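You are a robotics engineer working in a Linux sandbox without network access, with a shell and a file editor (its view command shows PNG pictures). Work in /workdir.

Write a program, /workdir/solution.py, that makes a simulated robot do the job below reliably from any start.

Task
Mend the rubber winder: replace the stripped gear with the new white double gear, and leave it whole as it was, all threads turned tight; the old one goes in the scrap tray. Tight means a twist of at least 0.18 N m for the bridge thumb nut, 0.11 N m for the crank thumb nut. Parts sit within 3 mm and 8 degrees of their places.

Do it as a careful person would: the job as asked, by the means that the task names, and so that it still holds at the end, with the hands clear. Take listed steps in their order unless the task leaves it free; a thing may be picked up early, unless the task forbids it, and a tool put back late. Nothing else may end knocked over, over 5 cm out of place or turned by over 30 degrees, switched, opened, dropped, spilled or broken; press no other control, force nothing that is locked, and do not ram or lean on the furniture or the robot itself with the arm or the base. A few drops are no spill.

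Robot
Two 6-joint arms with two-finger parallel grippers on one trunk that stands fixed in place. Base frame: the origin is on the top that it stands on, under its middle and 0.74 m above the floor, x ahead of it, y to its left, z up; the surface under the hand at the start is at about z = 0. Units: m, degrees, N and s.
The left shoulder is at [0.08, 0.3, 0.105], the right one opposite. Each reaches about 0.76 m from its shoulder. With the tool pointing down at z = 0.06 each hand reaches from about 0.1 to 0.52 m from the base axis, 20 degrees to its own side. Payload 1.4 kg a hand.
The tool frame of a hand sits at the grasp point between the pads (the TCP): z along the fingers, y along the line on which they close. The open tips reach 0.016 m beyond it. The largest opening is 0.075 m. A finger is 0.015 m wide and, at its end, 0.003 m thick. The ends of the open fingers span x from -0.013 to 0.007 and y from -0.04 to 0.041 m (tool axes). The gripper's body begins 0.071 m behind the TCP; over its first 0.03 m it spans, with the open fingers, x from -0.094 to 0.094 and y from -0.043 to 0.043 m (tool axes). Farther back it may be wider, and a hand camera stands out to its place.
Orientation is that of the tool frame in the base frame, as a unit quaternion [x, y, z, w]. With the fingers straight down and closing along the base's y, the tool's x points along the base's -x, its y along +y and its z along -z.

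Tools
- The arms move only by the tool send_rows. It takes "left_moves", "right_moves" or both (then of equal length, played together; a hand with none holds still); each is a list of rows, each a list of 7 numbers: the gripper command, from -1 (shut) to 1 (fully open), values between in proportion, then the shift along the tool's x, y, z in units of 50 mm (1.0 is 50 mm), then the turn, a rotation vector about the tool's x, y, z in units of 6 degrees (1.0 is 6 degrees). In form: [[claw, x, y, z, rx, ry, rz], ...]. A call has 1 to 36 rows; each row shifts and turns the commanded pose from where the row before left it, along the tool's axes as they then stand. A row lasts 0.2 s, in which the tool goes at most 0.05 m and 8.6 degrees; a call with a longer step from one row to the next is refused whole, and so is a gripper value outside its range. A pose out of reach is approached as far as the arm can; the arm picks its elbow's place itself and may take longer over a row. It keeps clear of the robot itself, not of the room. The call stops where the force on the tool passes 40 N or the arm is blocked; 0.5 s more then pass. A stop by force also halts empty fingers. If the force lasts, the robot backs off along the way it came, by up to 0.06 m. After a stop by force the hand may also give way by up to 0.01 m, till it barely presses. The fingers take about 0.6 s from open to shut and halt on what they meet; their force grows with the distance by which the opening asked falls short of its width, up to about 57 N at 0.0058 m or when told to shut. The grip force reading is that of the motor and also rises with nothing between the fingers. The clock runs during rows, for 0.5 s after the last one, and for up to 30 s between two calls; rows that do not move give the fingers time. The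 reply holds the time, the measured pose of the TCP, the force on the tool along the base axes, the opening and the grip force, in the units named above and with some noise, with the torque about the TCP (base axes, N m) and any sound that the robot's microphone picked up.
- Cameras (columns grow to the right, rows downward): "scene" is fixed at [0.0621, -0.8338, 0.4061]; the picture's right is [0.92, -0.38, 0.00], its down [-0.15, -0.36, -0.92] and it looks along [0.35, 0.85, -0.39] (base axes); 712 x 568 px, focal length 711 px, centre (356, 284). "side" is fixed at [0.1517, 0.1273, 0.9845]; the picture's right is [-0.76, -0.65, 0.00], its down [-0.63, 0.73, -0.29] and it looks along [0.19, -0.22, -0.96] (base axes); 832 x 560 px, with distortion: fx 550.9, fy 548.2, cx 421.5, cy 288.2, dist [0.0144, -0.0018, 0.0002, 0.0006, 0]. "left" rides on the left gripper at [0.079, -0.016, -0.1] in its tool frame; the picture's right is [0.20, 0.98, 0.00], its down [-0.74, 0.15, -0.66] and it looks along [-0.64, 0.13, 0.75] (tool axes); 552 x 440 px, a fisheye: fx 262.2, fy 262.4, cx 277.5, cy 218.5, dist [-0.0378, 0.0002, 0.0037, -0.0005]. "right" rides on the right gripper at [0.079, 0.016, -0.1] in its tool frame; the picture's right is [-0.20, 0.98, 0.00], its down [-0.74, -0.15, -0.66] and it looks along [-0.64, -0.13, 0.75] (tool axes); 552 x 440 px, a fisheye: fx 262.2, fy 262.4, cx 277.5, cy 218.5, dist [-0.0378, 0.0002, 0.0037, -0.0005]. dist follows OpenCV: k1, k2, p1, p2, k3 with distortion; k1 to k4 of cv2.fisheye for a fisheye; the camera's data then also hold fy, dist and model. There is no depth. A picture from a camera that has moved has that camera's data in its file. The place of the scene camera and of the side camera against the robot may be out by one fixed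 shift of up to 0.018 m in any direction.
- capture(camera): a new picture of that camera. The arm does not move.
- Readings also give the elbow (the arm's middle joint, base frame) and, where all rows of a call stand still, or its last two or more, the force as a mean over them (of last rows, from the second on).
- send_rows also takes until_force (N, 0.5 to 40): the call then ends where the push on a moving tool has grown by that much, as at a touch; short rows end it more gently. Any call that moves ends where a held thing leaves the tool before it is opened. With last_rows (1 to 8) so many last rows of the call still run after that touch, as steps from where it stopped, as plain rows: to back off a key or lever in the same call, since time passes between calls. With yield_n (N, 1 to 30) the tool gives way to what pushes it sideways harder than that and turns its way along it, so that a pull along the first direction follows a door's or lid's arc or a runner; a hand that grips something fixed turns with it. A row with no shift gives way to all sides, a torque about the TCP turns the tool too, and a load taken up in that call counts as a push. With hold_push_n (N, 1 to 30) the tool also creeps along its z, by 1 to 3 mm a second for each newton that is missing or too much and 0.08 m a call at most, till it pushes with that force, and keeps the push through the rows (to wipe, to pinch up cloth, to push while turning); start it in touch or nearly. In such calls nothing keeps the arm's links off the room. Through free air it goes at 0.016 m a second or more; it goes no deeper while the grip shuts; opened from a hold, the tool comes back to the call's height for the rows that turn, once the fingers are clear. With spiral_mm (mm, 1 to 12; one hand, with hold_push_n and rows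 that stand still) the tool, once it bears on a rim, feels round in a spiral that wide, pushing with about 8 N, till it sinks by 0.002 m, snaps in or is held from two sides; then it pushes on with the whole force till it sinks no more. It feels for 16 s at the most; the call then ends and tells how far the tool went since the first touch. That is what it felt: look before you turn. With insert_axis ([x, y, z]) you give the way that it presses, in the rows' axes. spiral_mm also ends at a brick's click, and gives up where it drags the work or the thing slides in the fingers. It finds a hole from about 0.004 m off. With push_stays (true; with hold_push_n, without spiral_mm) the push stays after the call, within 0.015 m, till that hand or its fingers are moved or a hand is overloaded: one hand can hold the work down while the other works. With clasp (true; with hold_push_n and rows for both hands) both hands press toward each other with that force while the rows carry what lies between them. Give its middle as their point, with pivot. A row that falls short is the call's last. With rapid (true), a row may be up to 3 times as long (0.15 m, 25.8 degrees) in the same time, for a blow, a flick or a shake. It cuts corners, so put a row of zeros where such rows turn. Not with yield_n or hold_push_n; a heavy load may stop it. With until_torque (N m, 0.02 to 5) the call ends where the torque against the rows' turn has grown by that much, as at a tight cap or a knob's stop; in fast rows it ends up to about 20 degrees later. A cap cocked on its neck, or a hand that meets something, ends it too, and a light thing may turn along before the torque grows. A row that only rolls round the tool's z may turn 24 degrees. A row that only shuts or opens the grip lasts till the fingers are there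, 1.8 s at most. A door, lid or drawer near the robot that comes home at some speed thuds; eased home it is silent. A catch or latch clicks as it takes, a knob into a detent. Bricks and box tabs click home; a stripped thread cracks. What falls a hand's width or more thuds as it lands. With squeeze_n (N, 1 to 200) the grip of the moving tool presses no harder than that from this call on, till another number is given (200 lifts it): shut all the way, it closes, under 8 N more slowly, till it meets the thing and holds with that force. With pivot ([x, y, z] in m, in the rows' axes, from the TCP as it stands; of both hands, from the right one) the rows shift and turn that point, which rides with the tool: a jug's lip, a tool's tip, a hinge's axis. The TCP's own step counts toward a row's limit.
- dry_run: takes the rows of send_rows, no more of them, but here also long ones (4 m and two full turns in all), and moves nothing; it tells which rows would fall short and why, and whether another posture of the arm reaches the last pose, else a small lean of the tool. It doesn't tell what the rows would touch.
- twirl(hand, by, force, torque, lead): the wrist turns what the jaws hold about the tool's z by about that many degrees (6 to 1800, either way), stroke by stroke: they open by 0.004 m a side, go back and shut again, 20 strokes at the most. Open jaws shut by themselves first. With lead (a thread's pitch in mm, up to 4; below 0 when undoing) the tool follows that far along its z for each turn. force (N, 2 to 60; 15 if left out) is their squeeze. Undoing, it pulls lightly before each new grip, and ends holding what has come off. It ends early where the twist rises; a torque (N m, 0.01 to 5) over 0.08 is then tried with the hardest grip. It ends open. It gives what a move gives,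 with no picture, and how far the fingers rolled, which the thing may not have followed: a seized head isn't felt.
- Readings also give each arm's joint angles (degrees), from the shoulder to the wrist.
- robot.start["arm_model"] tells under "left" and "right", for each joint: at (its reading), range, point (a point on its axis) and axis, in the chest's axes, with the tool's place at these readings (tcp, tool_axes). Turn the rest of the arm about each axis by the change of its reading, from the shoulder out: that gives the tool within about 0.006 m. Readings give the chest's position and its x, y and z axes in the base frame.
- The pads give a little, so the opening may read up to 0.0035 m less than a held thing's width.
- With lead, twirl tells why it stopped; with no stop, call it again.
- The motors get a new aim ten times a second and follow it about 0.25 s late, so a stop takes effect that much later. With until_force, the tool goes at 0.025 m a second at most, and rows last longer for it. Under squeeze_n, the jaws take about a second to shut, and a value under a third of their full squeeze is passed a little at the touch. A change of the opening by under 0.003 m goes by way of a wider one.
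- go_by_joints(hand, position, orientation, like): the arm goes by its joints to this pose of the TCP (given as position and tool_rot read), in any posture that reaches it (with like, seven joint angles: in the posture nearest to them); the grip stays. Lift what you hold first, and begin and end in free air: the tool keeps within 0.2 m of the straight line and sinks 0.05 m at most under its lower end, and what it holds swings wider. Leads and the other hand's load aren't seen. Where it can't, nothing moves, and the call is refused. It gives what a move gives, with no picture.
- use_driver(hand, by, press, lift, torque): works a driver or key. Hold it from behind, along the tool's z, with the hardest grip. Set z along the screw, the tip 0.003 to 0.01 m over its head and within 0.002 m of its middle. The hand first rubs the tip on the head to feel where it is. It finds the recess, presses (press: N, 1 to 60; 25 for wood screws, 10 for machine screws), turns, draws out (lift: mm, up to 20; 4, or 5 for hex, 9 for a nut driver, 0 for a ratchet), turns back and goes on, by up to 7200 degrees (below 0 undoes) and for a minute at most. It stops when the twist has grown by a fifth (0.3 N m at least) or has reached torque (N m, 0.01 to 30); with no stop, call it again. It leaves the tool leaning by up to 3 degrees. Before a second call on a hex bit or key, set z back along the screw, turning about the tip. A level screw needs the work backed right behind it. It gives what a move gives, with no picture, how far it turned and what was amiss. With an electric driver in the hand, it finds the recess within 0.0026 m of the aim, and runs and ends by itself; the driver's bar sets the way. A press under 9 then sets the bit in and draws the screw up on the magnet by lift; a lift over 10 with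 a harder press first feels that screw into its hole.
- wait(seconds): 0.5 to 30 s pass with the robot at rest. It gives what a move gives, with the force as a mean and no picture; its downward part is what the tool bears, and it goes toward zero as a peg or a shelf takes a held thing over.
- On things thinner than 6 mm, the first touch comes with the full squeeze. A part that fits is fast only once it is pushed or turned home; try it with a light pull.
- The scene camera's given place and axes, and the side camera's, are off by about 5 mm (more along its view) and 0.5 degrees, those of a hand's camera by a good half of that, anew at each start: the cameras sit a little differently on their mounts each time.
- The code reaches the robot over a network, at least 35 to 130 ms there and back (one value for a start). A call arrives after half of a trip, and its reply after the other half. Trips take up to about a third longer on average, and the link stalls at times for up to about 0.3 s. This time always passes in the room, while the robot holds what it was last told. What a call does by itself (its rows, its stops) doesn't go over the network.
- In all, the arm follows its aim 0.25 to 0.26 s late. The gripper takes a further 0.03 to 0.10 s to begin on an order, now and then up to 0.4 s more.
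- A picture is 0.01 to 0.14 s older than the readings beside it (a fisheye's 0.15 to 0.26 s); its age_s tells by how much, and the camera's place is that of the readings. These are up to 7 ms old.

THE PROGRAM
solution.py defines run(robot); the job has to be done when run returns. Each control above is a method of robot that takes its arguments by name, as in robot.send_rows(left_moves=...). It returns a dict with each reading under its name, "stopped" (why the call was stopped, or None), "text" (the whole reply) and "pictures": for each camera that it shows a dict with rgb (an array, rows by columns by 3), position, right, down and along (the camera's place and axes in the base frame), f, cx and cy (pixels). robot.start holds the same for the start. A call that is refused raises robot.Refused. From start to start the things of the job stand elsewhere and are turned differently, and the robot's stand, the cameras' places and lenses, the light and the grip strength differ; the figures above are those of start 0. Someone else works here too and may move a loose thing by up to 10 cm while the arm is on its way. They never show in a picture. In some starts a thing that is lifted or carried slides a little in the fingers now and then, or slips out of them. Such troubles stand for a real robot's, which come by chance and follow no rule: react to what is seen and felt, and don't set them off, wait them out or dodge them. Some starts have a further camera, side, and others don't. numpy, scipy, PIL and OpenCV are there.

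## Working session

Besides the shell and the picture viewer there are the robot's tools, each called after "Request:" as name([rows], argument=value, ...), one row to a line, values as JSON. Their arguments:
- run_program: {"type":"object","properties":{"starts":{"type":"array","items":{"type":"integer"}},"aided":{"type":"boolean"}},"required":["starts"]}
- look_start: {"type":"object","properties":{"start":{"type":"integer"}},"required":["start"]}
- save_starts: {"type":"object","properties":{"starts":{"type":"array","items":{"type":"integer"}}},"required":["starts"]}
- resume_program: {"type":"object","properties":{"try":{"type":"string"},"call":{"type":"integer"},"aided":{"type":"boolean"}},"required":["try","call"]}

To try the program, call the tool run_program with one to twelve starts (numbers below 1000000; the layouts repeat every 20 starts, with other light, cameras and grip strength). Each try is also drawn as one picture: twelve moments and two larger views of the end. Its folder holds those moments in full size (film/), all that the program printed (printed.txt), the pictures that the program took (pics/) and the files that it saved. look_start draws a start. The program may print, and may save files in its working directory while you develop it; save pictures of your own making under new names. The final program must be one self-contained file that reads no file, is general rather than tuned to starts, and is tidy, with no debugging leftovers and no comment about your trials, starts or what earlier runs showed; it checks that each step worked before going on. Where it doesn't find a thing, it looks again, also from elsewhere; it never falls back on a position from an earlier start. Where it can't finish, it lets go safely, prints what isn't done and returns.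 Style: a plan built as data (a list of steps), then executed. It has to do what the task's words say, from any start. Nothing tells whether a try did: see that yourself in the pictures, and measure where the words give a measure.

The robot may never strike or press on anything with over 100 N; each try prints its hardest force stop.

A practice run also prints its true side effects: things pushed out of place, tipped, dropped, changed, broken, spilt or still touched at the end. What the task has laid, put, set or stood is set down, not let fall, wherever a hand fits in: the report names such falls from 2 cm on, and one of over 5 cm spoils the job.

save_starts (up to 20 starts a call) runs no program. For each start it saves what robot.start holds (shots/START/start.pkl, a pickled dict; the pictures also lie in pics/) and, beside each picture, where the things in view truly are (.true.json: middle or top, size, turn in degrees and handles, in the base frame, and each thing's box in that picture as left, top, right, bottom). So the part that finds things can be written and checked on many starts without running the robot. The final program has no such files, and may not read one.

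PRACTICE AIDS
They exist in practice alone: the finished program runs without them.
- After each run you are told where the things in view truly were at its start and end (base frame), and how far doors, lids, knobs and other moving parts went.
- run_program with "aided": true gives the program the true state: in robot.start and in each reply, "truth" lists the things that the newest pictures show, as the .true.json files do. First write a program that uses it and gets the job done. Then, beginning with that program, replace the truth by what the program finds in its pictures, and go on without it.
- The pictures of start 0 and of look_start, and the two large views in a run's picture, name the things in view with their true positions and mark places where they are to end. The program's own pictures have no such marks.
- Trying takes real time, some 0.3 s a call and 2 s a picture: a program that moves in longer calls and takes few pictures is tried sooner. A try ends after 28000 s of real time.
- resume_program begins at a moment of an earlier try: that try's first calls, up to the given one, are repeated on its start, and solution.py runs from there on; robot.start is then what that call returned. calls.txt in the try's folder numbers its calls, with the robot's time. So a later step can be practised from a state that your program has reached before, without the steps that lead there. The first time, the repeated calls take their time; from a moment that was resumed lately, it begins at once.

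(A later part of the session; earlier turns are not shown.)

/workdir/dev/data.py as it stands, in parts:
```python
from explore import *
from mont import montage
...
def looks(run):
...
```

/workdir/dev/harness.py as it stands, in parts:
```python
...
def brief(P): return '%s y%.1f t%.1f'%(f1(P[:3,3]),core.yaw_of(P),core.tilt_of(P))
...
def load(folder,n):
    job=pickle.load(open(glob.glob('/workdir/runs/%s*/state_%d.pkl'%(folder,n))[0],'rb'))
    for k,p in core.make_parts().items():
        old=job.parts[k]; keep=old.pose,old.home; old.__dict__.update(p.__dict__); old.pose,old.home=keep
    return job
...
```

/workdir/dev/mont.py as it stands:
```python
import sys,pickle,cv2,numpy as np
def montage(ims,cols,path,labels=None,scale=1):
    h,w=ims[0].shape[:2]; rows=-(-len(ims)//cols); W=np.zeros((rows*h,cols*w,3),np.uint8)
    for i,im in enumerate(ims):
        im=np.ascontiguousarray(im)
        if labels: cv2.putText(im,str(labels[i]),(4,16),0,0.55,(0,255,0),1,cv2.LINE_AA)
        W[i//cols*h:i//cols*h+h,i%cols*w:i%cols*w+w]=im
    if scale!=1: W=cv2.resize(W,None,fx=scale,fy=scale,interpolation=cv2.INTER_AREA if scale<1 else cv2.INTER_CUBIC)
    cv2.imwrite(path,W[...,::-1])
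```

Request:
run_program(starts=[0,1,2,14], aided=true)

```text
start 0: the program ran to its end; ended at 645 s after 275 calls; force stops 0; side effects: none; picture: runs/016_start0/film.png
truly, at the start (base frame, m): pinion middle [0.355, -0.12, 0.068], turned -90.0 degrees; white double gear middle [0.273, -0.405, 0.019], turned 171.0 degrees; drive gear middle [0.355, -0.2, 0.082], turned -90.0 degrees; gear bridge middle [0.355, -0.171, 0.086], turned -90.0 degrees; crank middle [0.355, -0.174, 0.115], turned -90.0 degrees; bridge thumb nut middle [0.355, -0.094, 0.096], turned -90.0 degrees; bridge thumb nut middle [0.355, -0.248, 0.096], turned -90.0 degrees; crank thumb nut middle [0.355, -0.2, 0.123], turned -90.0 degrees; stripped gear middle [0.355, -0.16, 0.063], turned -90.0 degrees; scrap tray top [0.325, 0.16, 0.013], turned -90.0 degrees; winder frame middle [0.355, -0.17, 0.071], turned -90.0 degrees; winder board middle [0.395, -0.17, 0.014], turned -90.0 degrees; scrap tray middle [0.325, 0.16, 0.022], turned -90.0 degrees; winder leaflet middle [0.685, -0.17, 0.133], turned -90.0 degrees; ring weight middle [0.335, -0.71, 0.01], turned -90.0 degrees; ring weight middle [0.27, -0.71, 0.01], turned -90.0 degrees
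truly, at the end (base frame, m): pinion middle [0.355, -0.12, 0.068], turned -90.0 degrees; white double gear middle [0.273, -0.405, 0.019], turned 171.0 degrees; drive gear middle [0.254, -0.23, 0.038], turned -91.0 degrees; spacer collar middle [0.258, -0.166, 0.014], turned -122.0 degrees; gear bridge middle [0.442, -0.309, 0.026], turned 179.0 degrees; crank middle [0.324, 0.026, 0.035], turned -90.0 degrees; bridge thumb nut middle [0.49, -0.31, 0.016], turned -115.0 degrees; bridge thumb nut middle [0.397, -0.308, 0.016], turned 31.0 degrees; crank thumb nut middle [0.444, -0.248, 0.016], turned -69.0 degrees; stripped gear middle [0.277, -0.078, 0.023], turned -107.0 degrees; scrap tray top [0.325, 0.16, 0.013], turned -90.0 degrees; scrap tray middle [0.325, 0.16, 0.022], turned -90.0 degrees; winder frame middle [0.355, -0.17, 0.071], turned -90.0 degrees; winder board middle [0.395, -0.17, 0.014], turned -90.0 degrees; winder leaflet middle [0.685, -0.17, 0.133], turned -90.0 degrees
273 park old gear the right arm was stopped: stopped in row 15 (right hand): the held thing left the tool; the commanded pose is now the measured one
275 park old gear the old gear has slipped out

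start 1: the program ran to its end; ended at 468 s after 183 calls; force stops 0; side effects: none; picture: runs/016_start1/film.png
truly, at the start (base frame, m): pinion middle [0.355, -0.02, 0.068], turned -90.0 degrees; white double gear middle [0.328, -0.324, 0.019], turned -54.0 degrees; drive gear middle [0.355, -0.1, 0.082], turned -90.0 degrees; gear bridge middle [0.355, -0.071, 0.086], turned -90.0 degrees; crank middle [0.355, -0.074, 0.115], turned -90.0 degrees; bridge thumb nut middle [0.355, 0.006, 0.096], turned -90.0 degrees; bridge thumb nut middle [0.355, -0.148, 0.096], turned -90.0 degrees; crank thumb nut middle [0.355, -0.1, 0.123], turned -90.0 degrees; stripped gear middle [0.355, -0.06, 0.063], turned -90.0 degrees; scrap tray top [0.325, 0.26, 0.013], turned -90.0 degrees; scrap tray middle [0.325, 0.26, 0.022], turned -90.0 degrees; winder frame middle [0.355, -0.07, 0.071], turned -90.0 degrees; winder board middle [0.395, -0.07, 0.014], turned -90.0 degrees; ring weight middle [0.335, -0.61, 0.01], turned -90.0 degrees; ring weight middle [0.27, -0.61, 0.01], turned -90.0 degrees; winder leaflet middle [0.685, -0.07, 0.133], turned -90.0 degrees
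truly, at the end (base frame, m): pinion middle [0.355, -0.02, 0.068], turned -90.0 degrees; white double gear middle [0.328, -0.324, 0.019], turned -54.0 degrees; drive gear middle [0.355, -0.1, 0.082], turned -90.0 degrees; gear bridge middle [0.355, -0.071, 0.087], turned -90.0 degrees; crank middle [0.325, 0.126, 0.035], turned -88.0 degrees; bridge thumb nut middle [0.499, -0.215, 0.016], turned -169.0 degrees; bridge thumb nut middle [0.399, -0.204, 0.016], turned 3.0 degrees; crank thumb nut middle [0.236, -0.099, 0.016], turned -28.0 degrees; stripped gear middle [0.355, -0.06, 0.063], turned -90.0 degrees; scrap tray top [0.325, 0.26, 0.013], turned -90.0 degrees; scrap tray middle [0.325, 0.26, 0.022], turned -90.0 degrees; winder frame middle [0.355, -0.07, 0.071], turned -90.0 degrees; winder board middle [0.395, -0.07, 0.014], turned -90.0 degrees; winder leaflet middle [0.685, -0.07, 0.133], turned -90.0 degrees; ring weight middle [0.335, -0.61, 0.01], turned -90.0 degrees; ring weight middle [0.27, -0.61, 0.01], turned -90.0 degrees
181 park right nut the right arm was stopped: stopped in row 12 (right hand): the held thing left the tool; the commanded pose is now the measured one
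183 park right nut the right nut has slipped out

start 2: the program ran to its end; ended at 605 s after 291 calls; force stops 0; side effects: none; picture: runs/016_start2/film.png
truly, at the start (base frame, m): pinion middle [0.305, -0.12, 0.068], turned -90.0 degrees; white double gear middle [0.303, -0.381, 0.019], turned -56.0 degrees; drive gear middle [0.305, -0.2, 0.082], turned -90.0 degrees; gear bridge middle [0.305, -0.171, 0.086], turned -90.0 degrees; crank middle [0.305, -0.174, 0.115], turned -90.0 degrees; bridge thumb nut middle [0.305, -0.094, 0.096], turned -90.0 degrees; bridge thumb nut middle [0.305, -0.248, 0.096], turned -90.0 degrees; crank thumb nut middle [0.305, -0.2, 0.123], turned -90.0 degrees; stripped gear middle [0.305, -0.16, 0.063], turned -90.0 degrees; scrap tray top [0.275, 0.16, 0.013], turned -90.0 degrees; winder board middle [0.345, -0.17, 0.014], turned -90.0 degrees; winder frame middle [0.305, -0.17, 0.071], turned -90.0 degrees; scrap tray middle [0.275, 0.16, 0.022], turned -90.0 degrees; winder leaflet middle [0.635, -0.17, 0.133], turned -90.0 degrees; ring weight middle [0.285, -0.71, 0.01], turned -90.0 degrees
truly, at the end (base frame, m): pinion middle [0.305, -0.119, 0.068], turned 23.0 degrees; white double gear middle [0.303, -0.381, 0.019], turned -56.0 degrees; drive gear middle [0.305, -0.2, 0.082], turned -75.0 degrees; gear bridge middle [0.305, -0.171, 0.086], turned -90.0 degrees; crank middle [0.298, -0.175, 0.115], turned -75.0 degrees; bridge thumb nut middle [0.305, -0.094, 0.096], turned -135.0 degrees; bridge thumb nut middle [0.305, -0.248, 0.096], turned -90.0 degrees; crank thumb nut middle [0.305, -0.2, 0.123], turned -55.0 degrees; stripped gear middle [0.305, -0.16, 0.063], turned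 -130.0 degrees; scrap tray top [0.275, 0.16, 0.013], turned -90.0 degrees; winder frame middle [0.305, -0.17, 0.071], turned -90.0 degrees; winder board middle [0.345, -0.17, 0.014], turned -90.0 degrees; scrap tray middle [0.275, 0.16, 0.022], turned -90.0 degrees; winder leaflet middle [0.635, -0.17, 0.133], turned -90.0 degrees
done 605.0

start 14: the program ran to its end; ended at 724 s after 292 calls; force stops 0; side effects: none; picture: runs/016_start14/film.png
truly, at the start (base frame, m): pinion middle [0.355, -0.12, 0.068], turned -90.0 degrees; white double gear middle [0.263, -0.35, 0.019], turned 12.0 degrees; drive gear middle [0.355, -0.2, 0.082], turned -90.0 degrees; gear bridge middle [0.355, -0.171, 0.086], turned -90.0 degrees; crank middle [0.355, -0.174, 0.115], turned -90.0 degrees; bridge thumb nut middle [0.355, -0.094, 0.096], turned -90.0 degrees; bridge thumb nut middle [0.355, -0.248, 0.096], turned -90.0 degrees; crank thumb nut middle [0.355, -0.2, 0.123], turned -90.0 degrees; stripped gear middle [0.355, -0.16, 0.063], turned -90.0 degrees; scrap tray top [0.325, 0.16, 0.013], turned -90.0 degrees; winder frame middle [0.355, -0.17, 0.071], turned -90.0 degrees; winder board middle [0.395, -0.17, 0.014], turned -90.0 degrees; scrap tray middle [0.325, 0.16, 0.022], turned -90.0 degrees; winder leaflet middle [0.685, -0.17, 0.133], turned -90.0 degrees; ring weight middle [0.335, -0.71, 0.01], turned -90.0 degrees; ring weight middle [0.27, -0.71, 0.01], turned -90.0 degrees
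truly, at the end (base frame, m): pinion middle [0.354, -0.12, 0.068], turned -90.0 degrees; white double gear middle [0.355, -0.16, 0.063], turned 91.0 degrees; drive gear middle [0.253, -0.24, 0.038], turned -92.0 degrees; spacer collar middle [0.256, -0.17, 0.014], turned -125.0 degrees; gear bridge middle [0.444, -0.312, 0.026], turned 179.0 degrees; crank middle [0.324, 0.045, 0.035], turned -86.0 degrees; bridge thumb nut middle [0.494, -0.312, 0.016], turned -80.0 degrees; bridge thumb nut middle [0.398, -0.31, 0.016], turned -59.0 degrees; crank thumb nut middle [0.444, -0.251, 0.016], turned -68.0 degrees; stripped gear middle [0.254, -0.061, 0.019], turned -111.0 degrees; scrap tray top [0.325, 0.16, 0.013], turned -90.0 degrees; scrap tray middle [0.325, 0.16, 0.022], turned -90.0 degrees; ring weight middle [0.335, -0.71, 0.01], turned -90.0 degrees; ring weight middle [0.27, -0.71, 0.01], turned -90.0 degrees; winder frame middle [0.355, -0.17, 0.071], turned -90.0 degrees; bare wing panel middle [0.139, -0.695, 0.014], turned 90.0 degrees
272 put_on new gear the new gear does not sit in its place
292 put_on new gear the new gear is not to be found
```

```bash
cd /workdir/runs; grep -v '   miss' 016_start2/events.txt | grep -v 'match' | cut -c1-170 | tail -72
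```

```text
59 grasp crank nut [-0.8 -30.9 141.1] y-105.1 t2.1 s0.83/0.90 slid [-1.1 -0.3 1.0 -0.9 1.8 -0.0] op20.4 T[-3 -32 144.0] y37 t1
61 grasp crank nut [0.8 -30.4 129.0] y-105.1 t0.7 s0.76/0.78 slid [-0.8 -0.3 0.9 -0.7 1.3 -0.0] op20.4 T[-1 -31 132.0] y37 t2
61 probe crank nut [0.3 -0.4 -3.0 -0.2 0.7 0.3] F [-0.9, 0.8, 1.1]
63 grasp crank nut [0.9 -30.3 139.3] y-105.1 t0.2 s0.82/0.87 slid [-0.9 -0.2 1.0 -0.6 1.2 -0.0] op20.4 T[-1 -31 142.0] y37 t1
65 grasp crank nut [-1.7 -31.6 142.3] y-105.5 t2.4 s0.85/0.87 slid [-0.9 -0.2 0.8 -0.7 1.4 -0.0] op20.4 T[-4 -32 145.0] y36 t2
67 grasp crank nut [-1.6 -29.7 141.8] y-105.5 t2.5 s0.78/0.87 slid [-1.1 -0.3 0.9 -0.9 1.9 -0.0] op20.4 T[-4 -31 144.0] y36 t2
69 grasp crank nut [-1.5 -30.2 141.8] y-105.5 t2.4 s0.88/0.92 slid [-1.3 -0.4 1.2 -1.0 2.2 -0.0] op20.4 T[-3 -31 145.0] y36 t2
71 grasp crank nut [1.1 -29.3 126.8] y-105.5 t1.0 s0.82/0.82 slid [-0.6 -0.2 0.8 -0.5 0.9 -0.0] op20.4 T[0 -30 130.0] y36 t2
71 probe crank nut [0.6 0.7 -5.2 -0.2 1.0 -0.1] F [-1.3, -1.0, -0.3]
72 seat crank nut [1.2 0.9 4.8 0.1 -0.0 -0.0] F [3.5, 1.8, 1.0]
== put_on crank nut: call 75 t 172 cpu 20
79 spin up 5.71 tool y23.1 z138.6 tw 0.029 op 36.3 gf 0.1 T[0 -30 122.0] y36 t0
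82 spin up 4.95 tool y-80.6 z142.0 tw -0.071 op 21.2 gf 9.9 T[0 -30 121.0] y-172 t0
85 spin up 4.41 tool y-81.0 z140.7 tw -0.041 op 21.5 gf 10.8 T[0 -30 121.0] y-20 t0
88 spin up 3.82 tool y-81.3 z140.0 tw -0.059 op 21.2 gf 10.8 T[0 -30 120.0] y131 t0
91 spin up 3.95 tool y-81.4 z138.9 tw -0.050 op 21.2 gf 10.2 T[0 -30 120.0] y-77 t0
94 spin up 2.61 tool y-81.5 z139.1 tw -0.041 op 21.1 gf 10.6 T[0 -30 119.0] y75 t0
97 spin up 2.08 tool y-81.2 z138.9 tw -0.061 op 21.0 gf 10.7 T[0 -30 119.0] y-132 t0
100 spin up 2.22 tool y-81.3 z136.6 tw -0.040 op 21.3 gf 6.0 T[0 -30 118.0] y23 t0
103 spin up 0.90 tool y-81.3 z137.8 tw -0.041 op 21.1 gf 10.7 T[0 -30 117.0] y174 t0
106 spin up 1.11 tool y-81.0 z135.6 tw -0.030 op 21.1 gf 5.6 T[0 -30 117.0] y-35 t0
109 spin up -0.21 tool y-81.5 z136.7 tw -0.061 op 21.1 gf 5.6 T[0 -30 116.0] y115 t0
114 force 4 asked 107.1 tw0 -0.052 tool y106.8 z131.9 tw -0.052 op 21.1 gf 6.2 T[0 -30 116.0] y95 t0
117 force 4 asked 87.1 tw0 -0.042 tool y87.6 z131.9 tw -0.042 op 21.1 gf 6.2 T[0 -30 116.0] y76 t0
120 force 4 asked 67.1 tw0 -0.081 tool y68.1 z131.7 tw -0.081 op 21.1 gf 5.8 T[0 -30 116.0] y57 t0
123 force 4 asked 47.1 tw0 -0.089 tool y47.8 z131.7 tw -0.089 op 21.6 gf 5.6 T[0 -30 116.0] y53 t0
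126 force 4 asked 27.1 tw0 -0.151 tool y27.8 z131.8 tw -0.151 op 21.5 gf 5.0 T[0 -30 116.0] y53 t0
129 force 4 asked 7.1 tw0 -0.041 tool y7.6 z132.2 tw -0.041 op 21.3 gf 3.2 T[0 -30 116.0] y53 t0
132 force 4 asked -12.9 tw0 -0.080 tool y-12.4 z132.4 tw -0.080 op 21.6 gf 5.0 T[0 -30 116.0] y53 t0
135 force 4 asked -32.9 tw0 -0.080 tool y-32.3 z132.5 tw -0.080 op 21.6 gf 5.3 T[0 -30 116.0] y53 t0
138 force 6 asked -42.9 tw0 -0.082 tool y-42.4 z132.6 tw -0.082 op 21.5 gf 5.4 T[0 -30 116.0] y53 t0
141 force 9 asked -52.9 tw0 -0.128 tool y-52.1 z132.7 tw -0.128 op 20.9 gf 8.3 T[0 -30 116.0] y52 t0
144 force 13 asked -62.9 tw0 -0.179 tool y-61.6 z132.7 tw -0.179 op 21.0 gf 14.3 T[0 -30 116.0] y43 t0
147 force 18 asked -72.9 tw0 -0.211 tool y-71.5 z132.7 tw -0.211 op 21.0 gf 15.0 T[0 -30 116.0] y37 t0
150 force 25 asked -82.9 tw0 -0.312 tool y-81.2 z132.7 tw -0.312 op 20.9 gf 26.3 T[0 -30 116.0] y34 t0
== screw crank nut: call 153 t 322 cpu 30
== unscrew left nut: call 191 t 427 cpu 33
193 grasp left nut [-0.5 76.6 113.4] y-0.0 t0.2 s0.75/0.80 slid [-2.3 1.2 -2.1 1.0 1.7 -0.0] op24.9 T[-1 76 114.0] y83 t1
196 grasp left nut [0.9 76.0 113.4] y-105.2 t1.7 s0.84/0.85 slid [0.8 1.0 -1.0 0.7 -0.3 -0.0] op24.9 T[0 76 114.0] y-22 t2
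199 grasp left nut [-0.8 77.3 113.1] y-105.2 t1.6 s0.84/0.81 slid [0.8 0.9 -1.1 0.7 -0.5 -0.0] op24.9 T[-2 77 114.0] y-22 t2
201 grasp left nut [-0.3 76.6 113.2] y-105.2 t1.5 s0.86/0.88 slid [-0.1 0.2 -0.1 0.0 0.3 0.0] op24.9 T[-1 76 114.0] y-22 t2
203 grasp left nut [0.1 76.8 101.0] y-105.2 t0.8 s0.85/0.84 slid [-0.3 -0.1 0.3 -0.2 0.5 0.0] op24.9 T[-1 77 101.0] y-22 t1
203 probe left nut [0.1 0.3 -4.0 -0.3 0.7 -0.1] F [-1.3, -0.3, 0.2]
204 seat left nut [1.1 0.4 5.9 0.0 -0.4 -0.0] F [3.3, 2.7, 3.6]
== put_on left nut: call 207 t 451 cpu 36
211 spin up 4.87 tool y40.7 z115.1 tw 0.020 op 39.6 gf 0.0 T[0 76 95.0] y-22 t0
214 spin up 4.56 tool y-28.2 z112.7 tw -0.019 op 24.9 gf 5.8 T[0 76 94.0] y167 t0
217 spin up 4.87 tool y-28.3 z111.9 tw -0.058 op 25.3 gf 6.9 T[0 76 94.0] y-8 t0
220 spin up 4.40 tool y-28.7 z112.0 tw -0.061 op 25.2 gf 11.2 T[0 76 94.0] y178 t0
223 spin up 3.86 tool y-28.3 z112.4 tw -0.038 op 25.2 gf 10.6 T[0 76 93.0] y6 t0
226 spin up 3.42 tool y-28.7 z112.1 tw -0.058 op 24.7 gf 8.7 T[0 76 93.0] y-165 t0
229 spin up 2.92 tool y-28.6 z110.7 tw -0.049 op 25.1 gf 6.6 T[0 76 92.0] y20 t0
232 spin up 2.43 tool y-28.4 z110.3 tw -0.047 op 24.9 gf 13.4 T[0 76 92.0] y-154 t0
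235 spin up 1.24 tool y-28.4 z110.0 tw -0.068 op 24.9 gf 14.5 T[0 76 91.0] y33 t0
238 spin up 1.52 tool y-28.5 z108.8 tw -0.078 op 25.1 gf 9.1 T[0 76 91.0] y-135 t0
241 spin up 0.99 tool y-29.0 z108.8 tw -0.049 op 25.2 gf 7.3 T[0 76 90.0] y50 t0
244 spin up 0.56 tool y-28.3 z107.8 tw -0.058 op 25.0 gf 11.3 T[0 76 90.0] y-124 t0
247 spin up -0.68 tool y-19.0 z108.1 tw -0.039 op 25.4 gf 11.0 T[0 76 89.0] y72 t0
252 force 4 asked 124.7 tw0 -0.071 tool y124.9 z106.9 tw -0.071 op 25.3 gf 6.6 T[0 76 89.0] y53 t0
255 force 4 asked 104.7 tw0 -0.041 tool y105.1 z106.6 tw -0.041 op 24.9 gf 5.6 T[0 76 89.0] y33 t0
258 force 4 asked 84.7 tw0 -0.080 tool y85.1 z106.6 tw -0.080 op 24.9 gf 6.4 T[0 76 89.0] y12 t0
261 force 4 asked 64.7 tw0 -0.040 tool y65.2 z106.5 tw -0.040 op 24.9 gf 5.8 T[0 76 89.0] y-8 t0
264 force 4 asked 44.7 tw0 -0.090 tool y45.7 z106.5 tw -0.090 op 24.9 gf 6.0 T[0 76 89.0] y-27 t0
267 force 4 asked 24.7 tw0 -0.070 tool y25.4 z106.6 tw -0.070 op 25.5 gf 5.5 T[0 76 89.0] y-32 t0
270 force 4 asked 4.7 tw0 -0.059 tool y5.6 z106.6 tw -0.059 op 25.0 gf 5.1 T[0 76 89.0] y-32 t0
273 force 4 asked -15.3 tw0 -0.031 tool y-15.0 z106.6 tw -0.031 op 25.2 gf 3.8 T[0 76 89.0] y-32 t0
276 force 6 asked -25.3 tw0 -0.081 tool y-24.4 z106.5 tw -0.081 op 25.2 gf 5.2 T[0 76 89.0] y-32 t0
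279 force 9 asked -35.3 tw0 -0.060 tool y-34.6 z106.5 tw -0.060 op 25.7 gf 5.8 T[0 76 89.0] y-32 t0
282 force 13 asked -45.3 tw0 -0.092 tool y-44.7 z106.5 tw -0.092 op 25.0 gf 10.9 T[0 76 89.0] y-32 t0
285 force 18 asked -55.3 tw0 -0.209 tool y-53.4 z106.5 tw -0.209 op 24.7 gf 15.1 T[0 76 89.0] y-38 t0
288 force 25 asked -65.3 tw0 -0.380 tool y-63.0 z106.5 tw -0.380 op 24.4 gf 25.4 T[0 76 89.0] y-45 t0
== screw left nut: call 291 t 605 cpu 49
```

```bash
cd /workdir/runs; for s in 0 1 14; do echo START $s; grep -E 'grasp|SAYS|TROUBLE|NO GRID|big|probe|seat|==' 016_start$s/events.txt | cut -c1-175 ; done
```

```text
START 0
5 big correction [-0.2 -4.0 0.1 0.5 0.0 -0.2]
== survey None: call 11 t 24 cpu 9
== unscrew crank nut: call 44 t 130 cpu 13
46 grasp crank nut [0.6 -29.0 140.9] y0.0 t1.2 s0.82/0.88 slid [0.3 0.1 -0.5 -1.5 -1.1 -0.1] op20.6 T[1 -29 141.0] y136 t2
49 grasp crank nut [95.6 -83.3 38.4] y-116.5 t3.9 s0.78/0.85 slid [-0.1 -0.3 -0.4 -0.3 1.4 -0.0] op20.6 T[94 -84 38.0] y20 t4
== park crank nut: call 54 t 152 cpu 17
71 grasp crank [-1.1 -31.0 138.7] y-0.1 t0.7 s0.42/0.49 slid [0.1 1.3 -1.7 -1.9 0.4 0.3] op18.8 T[-1 -30 138.5] y0 t3
73 grasp crank [-30.9 166.7 27.3] y-0.0 t1.2 s0.42/0.60 slid [0.2 1.0 -1.5 -1.8 0.4 0.2] op18.8 T[-31 168 27.5] y0 t3
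76 grasp crank [-29.7 171.5 30.7] y-0.1 t1.4 s0.54/0.55 slid [0.3 1.5 -0.7 0.5 -0.0 -0.0] op18.8 T[-30 170 33.5] y0 t1
78 grasp crank [-29.1 171.0 30.6] y-0.2 t1.4 s0.55/0.56 slid [0.3 1.8 -0.9 0.6 -0.1 -0.0] op18.8 T[-30 170 33.5] y0 t1
79 probe crank [-1.1 -0.6 -3.0 -0.3 0.4 -0.1] F [-1.9, -3.8, 2.3]
81 grasp crank [-28.8 173.0 31.1] y-0.1 t1.3 s0.54/0.55 slid [0.3 1.8 -0.9 0.6 -0.1 0.0] op18.8 T[-30 172 33.5] y0 t1
83 grasp crank [-28.6 171.5 30.7] y-0.1 t1.2 s0.54/0.58 slid [0.2 1.7 -0.7 0.6 -0.0 0.0] op18.8 T[-30 170 32.5] y0 t1
84 probe crank [-0.8 -0.0 -2.5 -0.9 0.1 -0.1] F [-1.2, -2.0, 2.7]
86 grasp crank [-28.7 170.7 30.7] y-0.1 t1.3 s0.54/0.56 slid [0.2 1.8 -0.8 0.7 -0.0 -0.0] op18.8 T[-29 168 33.5] y0 t1
87 probe crank [-0.9 -1.1 -2.6 -0.3 0.6 -0.1] F [-0.8, -0.5, 2.4]
89 grasp crank [-28.8 172.9 30.4] y0.0 t1.5 s0.55/0.53 slid [0.2 1.6 -0.7 0.6 -0.0 -0.0] op18.8 T[-30 172 32.5] y0 t1
92 grasp crank [-28.3 171.9 30.2] y0.1 t1.5 s0.54/0.57 slid [0.2 1.8 -0.8 0.6 0.0 -0.0] op18.8 T[-29 170 32.5] y0 t1
93 probe crank [-0.0 0.2 -4.3 -0.7 -0.0 0.1] F [-0.8, -1.0, 0.4]
== rest_crank crank: call 97 t 221 cpu 24
== unscrew left nut: call 133 t 334 cpu 27
135 grasp left nut [-1.0 79.0 111.7] y0.4 t0.4 s0.46/0.79 slid [-2.0 1.7 -2.1 -0.1 0.2 -0.0] op25.0 T[-2 79 113.0] y113 t1
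138 grasp left nut [141.1 -140.8 37.3] y-140.1 t4.0 s0.99/0.98 slid [-0.5 0.1 0.5 -0.1 0.2 0.0] op24.9 T[138 -141 40.0] y-27 t3
== park left nut: call 147 t 364 cpu 30
== unscrew right nut: call 201 t 502 cpu 35
203 grasp right nut [-0.2 -77.7 113.5] y0.0 t0.1 s0.62/0.77 slid [2.4 1.6 -3.3 0.3 -0.4 -0.0] op24.9 T[1 -77 112.0] y158 t0
205 grasp right nut [47.0 -138.1 35.4] y-36.5 t4.3 s0.91/0.92 slid [-0.4 -0.1 0.4 -0.0 0.1 -0.0] op24.9 T[45 -138 37.0] y121 t4
== park right nut: call 209 t 515 cpu 37
218 grasp bridge [-1.4 -1.3 139.2] y0.4 t0.3 s0.82/0.84 slid [0.1 0.3 -0.4 0.2 -0.1 -0.1] op34.4 T[-2 -2 138.5] y0 t0
220 grasp bridge [90.8 -139.8 46.4] y-91.2 t3.5 s0.46/0.93 slid [0.5 -0.0 -3.3 -0.1 -0.4 -0.4] op34.4 T[90 -140 43.5] y-91 t4
== park bridge: call 225 t 550 cpu 40
234 grasp spacer [-2.4 9.2 97.5] y0.0 t0.5 s0.56/0.66 slid [0.3 0.3 0.4 3.7 -1.5 -0.0] op11.6 T[-2 9 97.0] y5 t0
236 grasp spacer [-91.9 6.1 36.5] y-37.6 t6.2 s0.44/0.80 slid [-1.6 -1.2 1.7 -4.0 6.5 -0.1] op11.6 T[-92 6 36.0] y-32 t6
== park spacer: call 241 t 580 cpu 44
248 grasp drive gear [-2.2 -30.2 139.9] y0.1 t0.1 s0.59/0.60 slid [-0.1 -0.0 0.0 -0.0 0.1 -0.0] op15.8 T[-3 -31 140.0] y0 t0
250 grasp drive gear [-90.1 -55.5 37.0] y-1.4 t6.7 s0.59/0.61 slid [0.1 0.1 0.2 0.2 -0.4 -0.1] op15.8 T[-94 -57 37.0] y-1 t7
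== park drive gear: call 259 t 614 cpu 47
272 grasp old gear [-0.7 10.3 98.1] y0.5 t0.5 s0.46/0.50 slid [-0.1 -0.1 -0.0 -0.4 0.4 0.0] op21.4 T[-1 10 98.0] y1 t2
273 SAYS stopped in row 15 (right hand): the held thing left the tool; the commanded pose is now the measured one | []
273 TROUBLE the right arm was stopped: stopped in row 15 (right hand): the held thing left the tool; the commanded pose is now the measured one
275 TROUBLE the old gear has slipped out
== gave up: call 275 t 645 cpu 50
START 1
== survey None: call 11 t 24 cpu 9
== unscrew crank nut: call 44 t 129 cpu 13
46 grasp crank nut [1.8 -27.7 138.6] y0.0 t0.9 s0.59/0.82 slid [0.5 0.0 -0.1 -1.8 -2.1 -0.0] op20.5 T[2 -28 139.0] y151 t1
48 grasp crank nut [-113.0 -23.3 36.1] y-91.0 t6.1 s0.69/0.83 slid [0.6 0.4 -1.5 1.1 -0.8 -0.0] op20.4 T[-114 -24 35.0] y62 t9
== park crank nut: call 53 t 150 cpu 17
62 grasp crank [0.6 -28.9 140.9] y-0.2 t0.1 s0.42/0.58 slid [0.1 4.0 -2.9 -0.2 -0.1 0.8] op18.9 T[0 -30 141.5] y0 t3
64 grasp crank [-26.1 169.9 27.6] y0.2 t0.8 s0.61/0.62 slid [0.1 0.0 -0.0 0.0 -0.0 0.1] op18.9 T[-27 166 31.5] y0 t2
66 grasp crank [-29.5 170.9 29.7] y0.4 t1.1 s0.63/0.62 slid [0.0 0.1 0.0 0.1 0.0 0.0] op18.9 T[-30 166 33.5] y0 t1
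67 probe crank [-1.2 -0.7 -4.5 -0.4 1.2 0.3] F [-2.3, -3.2, 0.2]
== rest_crank crank: call 71 t 180 cpu 21
== unscrew left nut: call 109 t 296 cpu 25
111 grasp left nut [2.4 79.1 110.0] y0.0 t1.5 s0.13/0.30 slid [-2.7 1.5 4.8 4.4 7.4 0.4] op24.8 T[4 82 119.0] y60 t3
114 grasp left nut [154.1 -135.9 37.9] y-139.6 t11.9 s0.18/0.16 slid [0.2 0.0 2.9 2.3 -12.0 -0.0] op24.8 T[151 -141 42.0] y-79 t2
== park left nut: call 119 t 317 cpu 27
== unscrew right nut: call 178 t 459 cpu 32
180 grasp right nut [1.9 -76.7 115.5] y0.0 t0.1 s0.22/0.88 slid [2.3 1.6 1.9 -0.2 0.4 0.0] op24.2 T[3 -76 118.0] y109 t1
181 SAYS stopped in row 12 (right hand): the held thing left the tool; the commanded pose is now the measured one | ['heard: thud']
181 TROUBLE the right arm was stopped: stopped in row 12 (right hand): the held thing left the tool; the commanded pose is now the measured one
183 TROUBLE the right nut has slipped out
== gave up: call 183 t 468 cpu 33
START 14
== survey None: call 11 t 27 cpu 12
== unscrew crank nut: call 48 t 137 cpu 16
50 grasp crank nut [-1.6 -30.0 140.4] y0.0 t0.6 s0.92/0.90 slid [-0.6 0.8 -1.2 0.8 0.5 -0.0] op20.5 T[-1 -31 142.0] y138 t1
53 grasp crank nut [96.8 -84.0 36.8] y-116.7 t4.1 s0.88/0.85 slid [1.0 0.1 -1.1 0.0 -0.4 -0.0] op20.5 T[95 -85 38.0] y21 t4
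== park crank nut: call 59 t 161 cpu 20
68 grasp crank [-0.2 -29.6 140.2] y0.2 t0.4 s0.43/0.60 slid [0.4 3.9 -2.9 -0.3 0.1 -0.1] op18.8 T[0 -30 140.5] y0 t3
70 grasp crank [-29.1 167.6 27.7] y0.0 t1.3 s0.64/0.64 slid [0.1 0.3 -0.2 0.1 0.1 0.1] op18.8 T[-31 162 31.5] y0 t2
76 grasp crank [-30.2 170.5 27.7] y0.2 t1.4 s0.60/0.60 slid [0.1 0.3 -0.2 0.1 -0.0 0.1] op18.8 T[-32 166 31.5] y0 t2
81 grasp crank [-29.5 171.4 31.1] y0.2 t1.5 s0.62/0.61 slid [0.1 0.2 -0.1 0.1 -0.0 0.0] op18.8 T[-31 166 35.5] y0 t2
82 probe crank [-1.3 -1.2 -4.4 -0.7 0.4 0.2] F [-1.4, -1.2, -0.3]
== rest_crank crank: call 86 t 209 cpu 24
== unscrew left nut: call 122 t 323 cpu 28
124 grasp left nut [-2.0 74.2 111.8] y-0.0 t0.5 s0.85/0.90 slid [-0.6 0.7 -1.5 -0.5 -0.4 0.0] op24.4 T[-3 75 111.0] y151 t1
127 grasp left nut [144.5 -142.6 38.7] y-141.8 t3.9 s0.97/0.98 slid [1.2 -0.3 -1.5 0.1 0.2 0.0] op24.4 T[144 -143 38.0] y10 t4
== park left nut: call 131 t 343 cpu 30
== unscrew right nut: call 184 t 472 cpu 35
186 grasp right nut [0.9 -77.6 110.7] y-0.0 t0.2 s0.74/0.78 slid [1.1 0.6 -1.5 0.2 -0.5 -0.0] op24.6 T[1 -78 110.0] y62 t1
188 grasp right nut [47.5 -143.7 34.2] y-32.4 t4.5 s0.88/0.88 slid [1.5 -0.2 -1.5 0.0 -0.9 -0.0] op24.6 T[47 -144 34.0] y30 t5
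== park right nut: call 193 t 486 cpu 36
200 grasp bridge [-1.6 -1.1 137.5] y0.1 t0.5 s0.83/0.84 slid [0.0 0.0 -0.0 0.1 -0.0 -0.1] op34.9 T[-2 -2 137.5] y0 t1
202 grasp bridge [93.6 -141.8 46.7] y-91.2 t3.6 s0.92/0.93 slid [0.1 0.1 0.0 -0.0 -0.1 0.1] op34.9 T[93 -142 46.5] y-91 t4
== park bridge: call 206 t 516 cpu 39
213 grasp spacer [-1.7 9.1 99.6] y0.0 t0.1 s0.61/0.73 slid [0.1 0.2 -0.3 -6.5 2.4 -0.1] op11.6 T[-2 10 98.0] y0 t0
215 grasp spacer [-91.5 4.8 36.4] y-35.7 t6.6 s0.51/0.64 slid [0.1 -0.0 -0.6 -5.1 7.7 -0.1] op11.6 T[-91 5 35.0] y-35 t7
== park spacer: call 220 t 543 cpu 42
227 grasp drive gear [-1.6 -30.4 138.8] y-0.5 t0.2 s0.59/0.57 slid [1.0 0.6 -1.1 0.2 0.1 0.4] op16.0 T[-2 -30 139.0] y0 t0
229 grasp drive gear [-90.5 -67.3 36.7] y-2.8 t7.6 s0.59/0.62 slid [1.1 0.4 -0.8 0.3 -0.1 0.3] op16.0 T[-94 -69 36.0] y-2 t8
== park drive gear: call 233 t 567 cpu 46
240 grasp old gear [-0.3 10.7 98.2] y-0.1 t0.1 s0.50/0.50 slid [-0.1 -0.2 0.0 -0.6 0.2 -0.1] op21.8 T[-1 10 99.0] y0 t0
242 grasp old gear [-95.2 115.1 34.9] y-21.0 t5.0 s0.53/0.54 slid [-0.1 -0.1 0.0 -0.2 0.2 -0.0] op21.8 T[-96 114 35.0] y-21 t5
== park old gear: call 246 t 592 cpu 49
259 grasp new gear [-90.7 -181.0 29.8] y-78.2 t0.2 s0.61/0.70 slid [0.2 0.1 0.5 -0.1 -1.8 0.1] op21.5 T[-91 -181 30.0] y102 t2
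261 grasp new gear [-0.3 6.8 99.1] y-0.3 t2.0 s0.60/0.67 slid [-0.0 0.2 0.5 1.7 -0.5 0.1] op21.5 T[-1 6 99.0] y-180 t3
266 grasp new gear [0.2 10.1 100.4] y-0.1 t2.1 s0.61/0.67 slid [-0.0 0.2 0.4 1.6 -0.4 0.1] op21.4 T[0 10 101.0] y-180 t3
268 grasp new gear [-0.4 9.9 86.7] y-0.0 t0.5 s0.59/0.62 slid [-0.0 0.1 0.4 1.4 -0.3 0.1] op21.4 T[0 10 87.0] y-180 t1
268 probe new gear [-0.4 -0.1 -4.3 -0.4 0.3 -0.0] F [-0.8, -1.2, -0.1]
269 seat new gear [-0.2 -0.0 0.9 0.1 -0.2 0.4] F [1.3, 1.0, 4.2]
272 TROUBLE the new gear does not sit in its place
292 TROUBLE the new gear is not to be found
== gave up: call 292 t 724 cpu 116
```

```bash
cd /workdir/dev; sed -i 's/^from explore import \*/from harness import *\nfrom core import */' data.py; cat > t22.py <<'E'
from data import *
ims=[]
for run,a,b in (('016_start0',270,275),('016_start1',178,183)):
    L=pickle.load(open('/workdir/runs/%s/log.pkl'%run,'rb'))
    for e in L:
        if a<=e['n']<=b and e['kind'] in('send','look'): print(e['n'],e['kind'],e['t'],brief(e['pose']),'op %.1f'%e['opening'],e['gf'],[(t['name'],(np.array(t['centre'])*1e3).round().tolist(),t['tilt']) for t in e.get('truth') or [] if t['name'] in (('stripped gear',) if a>200 else('bridge thumb nut',))])
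    K=looks(run+'/')[-2:] if 0 else None
    import glob
    f=sorted(glob.glob('/workdir/runs/%s/pics/*_right.png'%run))[-2:]
    ims+=[cv2.imread(x)[::-1,::-1,::-1] for x in f]
montage(ims,2,'/workdir/pics/m1.png',scale=1.1)
E
python t22.py; sed -n '272,275p' ../runs/016_start0/calls.txt;  sed -n '180,183p' ../runs/016_start1/calls.txt
```

```text
270 look 634.5 [-0.8 8.0 78.2] y72.5 t8.0 op 21.6 57.2 [('stripped gear', [355.0, -160.0, 63.0], 1)]
271 send 637.3 [-1.6 7.9 123.4] y72.6 t7.5 op 21.4 56.8 []
272 look 637.3 [-1.6 7.9 123.4] y72.6 t7.5 op 21.4 56.8 [('stripped gear', [354.0, -160.0, 108.0], 2)]
273 send 642.0 [-87.8 130.3 76.1] y51.2 t16.0 op 0.0 43.6 []
274 send 644.6 [-87.6 127.3 121.8] y51.5 t14.5 op 0.0 44.0 []
275 look 644.6 [-87.6 127.3 121.8] y51.5 t14.5 op 0.0 44.0 [('stripped gear', [277.0, -78.0, 23.0], 10)]
178 look 459.3 [-1.3 -79.0 124.1] y31.5 t0.6 op 24.2 50.1 [('bridge thumb nut', [499.0, -215.0, 16.0], 0), ('bridge thumb nut', [356.0, -147.0, 112.0], 1)]
179 send 461.1 [-0.1 -77.2 136.9] y31.9 t0.7 op 24.2 50.1 []
180 look 461.1 [-0.1 -77.2 136.9] y31.9 t0.7 op 24.2 50.1 [('bridge thumb nut', [499.0, -215.0, 16.0], 0), ('bridge thumb nut', [358.0, -146.0, 125.0], 1)]
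181 send 464.4 [60.3 -160.1 66.3] y11.7 t7.1 op 0.0 37.4 []
182 send 467.6 [61.3 -160.5 134.2] y11.9 t7.6 op 0.0 37.8 []
183 look 467.6 [61.3 -160.5 134.2] y11.9 t7.6 op 0.0 37.8 [('bridge thumb nut', [499.0, -215.0, 16.0], 0), ('bridge thumb nut', [399.0, -204.0, 16.0], 0)]
272 637.4 s capture
273 642.0 s send_rows
274 644.6 s send_rows
275 644.7 s capture
180 461.1 s capture
181 464.4 s send_rows
182 467.6 s send_rows
183 467.7 s capture
```

View /workdir/pics/m1.png

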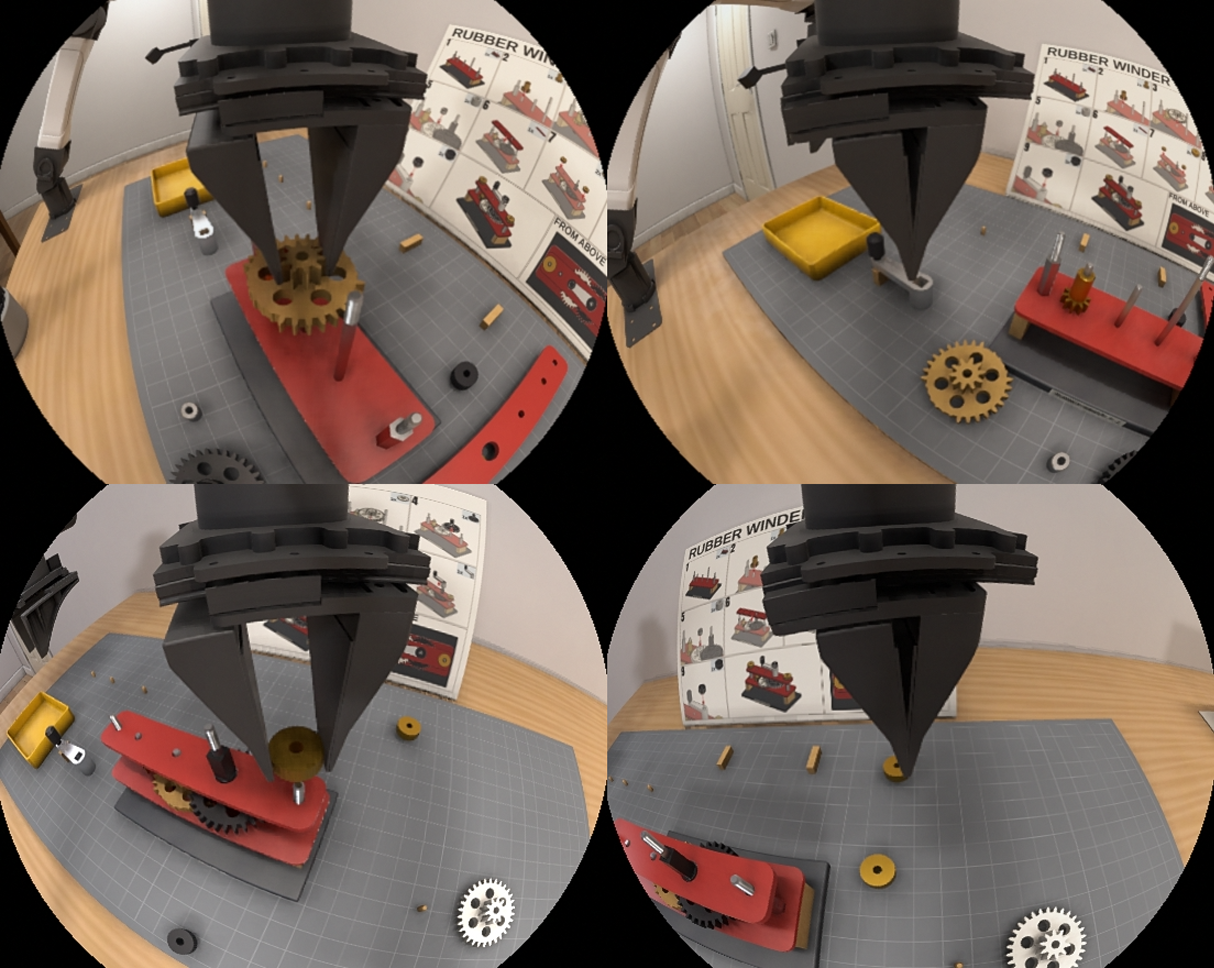

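```bash
cd /workdir/runs; grep -E 'match' 016_start1/events.txt | cut -c1-120 | sed -n '1,60p'; echo; grep -E 'match (crank \[|new|spacer|drive|old|bridge)' 016_start14/events.txt | cut -c1-120 | head -42; cd ../dev; python - <<'E'
from data import *
L=pickle.load(open('/workdir/runs/016_start2/log.pkl','rb')); last=None
for e in L:
    for t in e.get('truth') or []:
        if t['name']=='crank' and t['yaw']!=last: last=t['yaw']; print(e['n'],last,end='; ')
E
```

```text
5 match new gear [-26.8 -253.8 9.0] y35.6 t0.0 s0.85 c0.91 T[-27 -254 9.0] y36 t0
13 match crank nut [0.5 -30.0 115.1] y0.0 t0.1 s0.87 c1.0 T[0 -30 116.0] y0 t0
17 match crank nut [-0.1 -30.0 116.3] y-0.0 t0.1 s0.77 c1.0 T[0 -30 117.0] y-151 t0
24 match crank nut [0.4 -29.5 117.9] y0.0 t0.1 s0.68 c1.0 T[0 -30 118.0] y120 t0
31 match crank nut [-0.0 -30.0 119.9] y-0.0 t0.1 s0.72 c1.0 T[0 -30 120.0] y30 t0
38 match crank nut [-0.1 -30.0 121.6] y-0.0 t0.2 s0.70 c1.0 T[0 -30 122.0] y-60 t0
44 match crank nut [-0.0 -29.4 128.3] y-0.0 t0.1 s0.51 c1.0 T[0 -29 129.0] y151 t1
53 match crank nut [-118.9 -29.2 9.0] y-90.8 t0.0 s0.92 c1.0 T[-119 -29 9.0] y62 t0
55 match crank [0.0 -30.6 89.4] y-1.2 t0.0 s0.57 c1.0 T[0 -30 89.5] y0 t3
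57 match crank [0.1 -29.4 88.5] y-0.9 t0.0 s0.52 c1.0 T[0 -30 89.5] y0 t3
60 match crank [-0.6 -29.4 88.7] y1.9 t0.1 s0.39 c1.0 T[-1 -30 89.5] y0 t2
71 match crank [-28.7 175.1 9.0] y1.3 t0.0 s0.51 c1.0 T[-29 171 9.5] y2 t0
74 match left nut [0.1 76.6 89.2] y-0.0 t0.1 s0.89 c1.0 T[0 76 89.0] y0 t0
78 match left nut [0.1 76.6 89.1] y-0.0 t0.2 s0.88 c1.0 T[0 76 89.0] y0 t0
82 match left nut [0.1 76.1 89.4] y-0.0 t0.2 s0.96 c0.47 T[0 76 90.0] y-151 t0
89 match left nut [-0.5 76.6 90.1] y-0.0 t0.0 s0.91 c0.38 T[0 76 91.0] y103 t0
96 match left nut [0.1 76.1 92.9] y-0.0 t0.1 s0.88 c0.38 T[0 76 93.0] y-16 t0
103 match left nut [0.1 76.1 94.6] y-0.0 t0.2 s0.84 c0.56 T[0 76 95.0] y-144 t0
109 match left nut [0.7 77.2 106.7] y-0.0 t0.0 s0.29 c0.37 T[2 80 113.0] y60 t2
119 match left nut [144.5 -144.6 9.0] y-139.1 t0.0 s0.97 c1.0 T[144 -145 9.0] y-79 t0
121 match right nut [0.5 -78.6 86.7] y-0.0 t0.2 s0.88 c1.0 T[0 -78 89.0] y0 t0
124 match right nut [0.5 -78.6 86.7] y-0.0 t0.2 s0.84 c1.0 T[0 -78 89.0] y0 t0
128 match right nut [-0.1 -77.8 89.5] y-0.0 t0.2 s0.85 c0.94 T[0 -78 89.0] y109 t0
135 match right nut [-0.1 -77.9 90.4] y0.0 t0.2 s0.83 c0.97 T[0 -78 90.0] y76 t0
142 match right nut [-0.1 -77.8 91.3] y0.0 t0.2 s0.77 c1.0 T[0 -78 91.0] y36 t0
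149 match right nut [-0.1 -77.8 92.3] y0.0 t0.2 s0.82 c1.0 T[0 -78 92.0] y2 t0
156 match right nut [-0.1 -77.8 93.2] y0.0 t0.2 s0.75 c0.97 T[0 -78 93.0] y-36 t0
163 match right nut [-0.1 -77.8 94.1] y0.0 t0.2 s0.85 c1.0 T[0 -78 94.0] y-73 t0
170 match right nut [-0.1 -77.8 95.0] y0.0 t0.2 s0.82 c1.0 T[0 -78 95.0] y-107 t0
178 match right nut [1.1 -77.9 106.1] y0.0 t0.1 s0.33 c0.88 T[1 -77 105.0] y109 t1

5 match new gear [-91.8 -179.6 9.0] y-78.2 t0.0 s0.80 c0.89 T[-92 -180 9.0] y102 t0
61 match crank [0.0 -30.0 88.8] y-0.3 t0.2 s0.74 c1.0 T[0 -30 89.5] y0 t3
63 match crank [0.0 -29.4 88.4] y-0.4 t0.1 s0.67 c1.0 T[0 -30 89.5] y0 t3
66 match crank [0.6 -29.4 88.5] y0.1 t0.1 s0.53 c1.0 T[0 -30 89.5] y0 t2
86 match crank [-29.0 175.3 9.0] y4.3 t0.0 s0.35 c1.0 T[-29 190 9.5] y4 t0
195 match bridge [-0.1 -1.0 83.9] y-0.1 t0.2 s0.79 c1.0 T[0 -1 84.5] y0 t0
198 match bridge [-0.1 -0.4 84.1] y0.0 t0.2 s0.87 c1.0 T[0 -1 84.5] y0 t0
206 match bridge [89.4 -141.7 23.0] y-91.3 t0.0 s0.96 c1.0 T[89 -142 23.5] y-91 t0
208 match spacer [-0.6 9.4 74.7] y0.0 t0.1 s0.69 c1.0 T[-1 10 73.0] y0 t0
211 match spacer [0.0 10.0 74.7] y0.0 t0.0 s0.00 c1.0 T[0 10 73.0] y0 t0
220 match spacer [-98.0 0.7 9.0] y-35.8 t0.0 s0.69 c1.0 T[-99 0 9.0] y-35 t0
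222 match drive gear [-0.0 -30.0 53.1] y0.5 t0.1 s0.68 c0.97 T[0 -30 53.0] y1 t0
225 match drive gear [-0.0 -29.9 53.3] y-0.5 t0.2 s0.63 c0.95 T[0 -30 53.0] y0 t0
233 match drive gear [-101.9 -69.5 9.0] y-2.1 t0.0 s0.62 c1.0 T[-102 -70 9.0] y-2 t0
235 match old gear [-0.0 10.0 53.2] y-0.2 t0.1 s0.61 c0.91 T[0 10 53.0] y0 t0
238 match old gear [-0.0 10.6 52.5] y-0.1 t0.0 s0.54 c0.84 T[0 10 53.0] y0 t0
246 match old gear [-100.4 109.1 9.0] y-20.9 t0.0 s0.64 c1.0 T[-101 109 9.0] y-21 t0
248 match new gear [-91.9 -179.6 9.0] y-78.1 t0.0 s0.76 c0.88 T[-92 -180 9.0] y102 t0
250 match new gear [-91.8 -179.6 9.0] y-78.2 t0.0 s0.77 c0.89 T[-92 -180 9.0] y102 t0
252 match new gear [-91.8 -179.6 9.0] y-78.1 t0.0 s0.76 c0.9 T[-92 -180 9.0] y102 t0
254 match new gear [-91.8 -179.6 9.0] y-78.1 t0.0 s0.77 c0.85 T[-92 -180 9.0] y102 t0
257 match new gear [-92.1 -180.3 9.0] y-78.5 t0.0 s0.62 c0.8 T[-92 -181 9.0] y102 t2
272 match new gear [-0.6 10.0 53.8] y1.1 t0.0 s0.80 c0.46 T[0 10 53.0] y-179 t0
274 match new gear [-0.5 10.6 53.1] y1.2 t0.1 s0.77 c0.53 T[0 10 53.0] y-179 t0
276 match new gear [-0.6 10.0 53.7] y1.1 t0.0 s0.76 c0.46 T[0 10 53.0] y-179 t0
282 match new gear [-163.1 171.9 9.0] y-87.3 t0.0 s0.15 c0.51 T[0 10 53.0] y-179 t0
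282 match new gear [-165.6 154.3 9.0] y-75.3 t0.0 s0.10 c0.56 T[0 10 53.0] y-179 t0
282 match new gear [-159.5 161.4 9.0] y-89.7 t0.0 s0.18 c0.47 T[0 10 53.0] y-179 t0
284 match new gear [-170.7 349.2 9.0] y32.7 t0.0 s0.16 c0.92 T[0 10 53.0] y-179 t0
284 match new gear [-170.3 154.6 9.0] y71.1 t0.0 s0.13 c0.54 T[0 10 53.0] y-179 t0
286 match new gear [-165.3 -328.9 9.0] y46.7 t0.0 s0.13 c0.7 T[0 10 53.0] y-179 t0
286 match new gear [-159.8 -240.9 9.0] y-19.6 t0.0 s0.15 c0.49 T[0 10 53.0] y-179 t0
288 match new gear [-189.1 -109.5 9.0] y-22.6 t0.0 s0.13 c0.92 T[0 10 53.0] y-179 t0
288 match new gear [-184.7 -101.3 9.0] y-39.9 t0.0 s0.13 c0.87 T[0 10 53.0] y-179 t0
288 match new gear [-184.8 -193.6 9.0] y-86.6 t0.0 s0.15 c0.83 T[0 10 53.0] y-179 t0
288 match new gear [-188.6 -284.7 9.0] y-88.4 t0.0 s0.13 c0.78 T[0 10 53.0] y-179 t0
288 match new gear [-192.0 -294.7 9.0] y51.2 t0.0 s0.10 c0.79 T[0 10 53.0] y-179 t0
290 match new gear [-30.2 -462.4 9.0] y59.7 t0.0 s0.12 c0.67 T[0 10 53.0] y-179 t0
290 match new gear [-95.1 -453.6 9.0] y51.4 t0.0 s0.18 c0.64 T[0 10 53.0] y-179 t0
290 match new gear [-15.2 -463.7 9.0] y-35.6 t0.0 s0.14 c0.49 T[0 10 53.0] y-179 t0
290 match new gear [-114.0 -449.8 9.0] y89.9 t0.0 s0.13 c0.71 T[0 10 53.0] y-179 t0
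292 match new gear [-150.5 -294.6 9.0] y-9.8 t0.0 s0.14 c0.4 T[0 10 53.0] y-179 t0
5 -90.0; 285 -86.0; 288 -78.0; 291 -75.0; 
```

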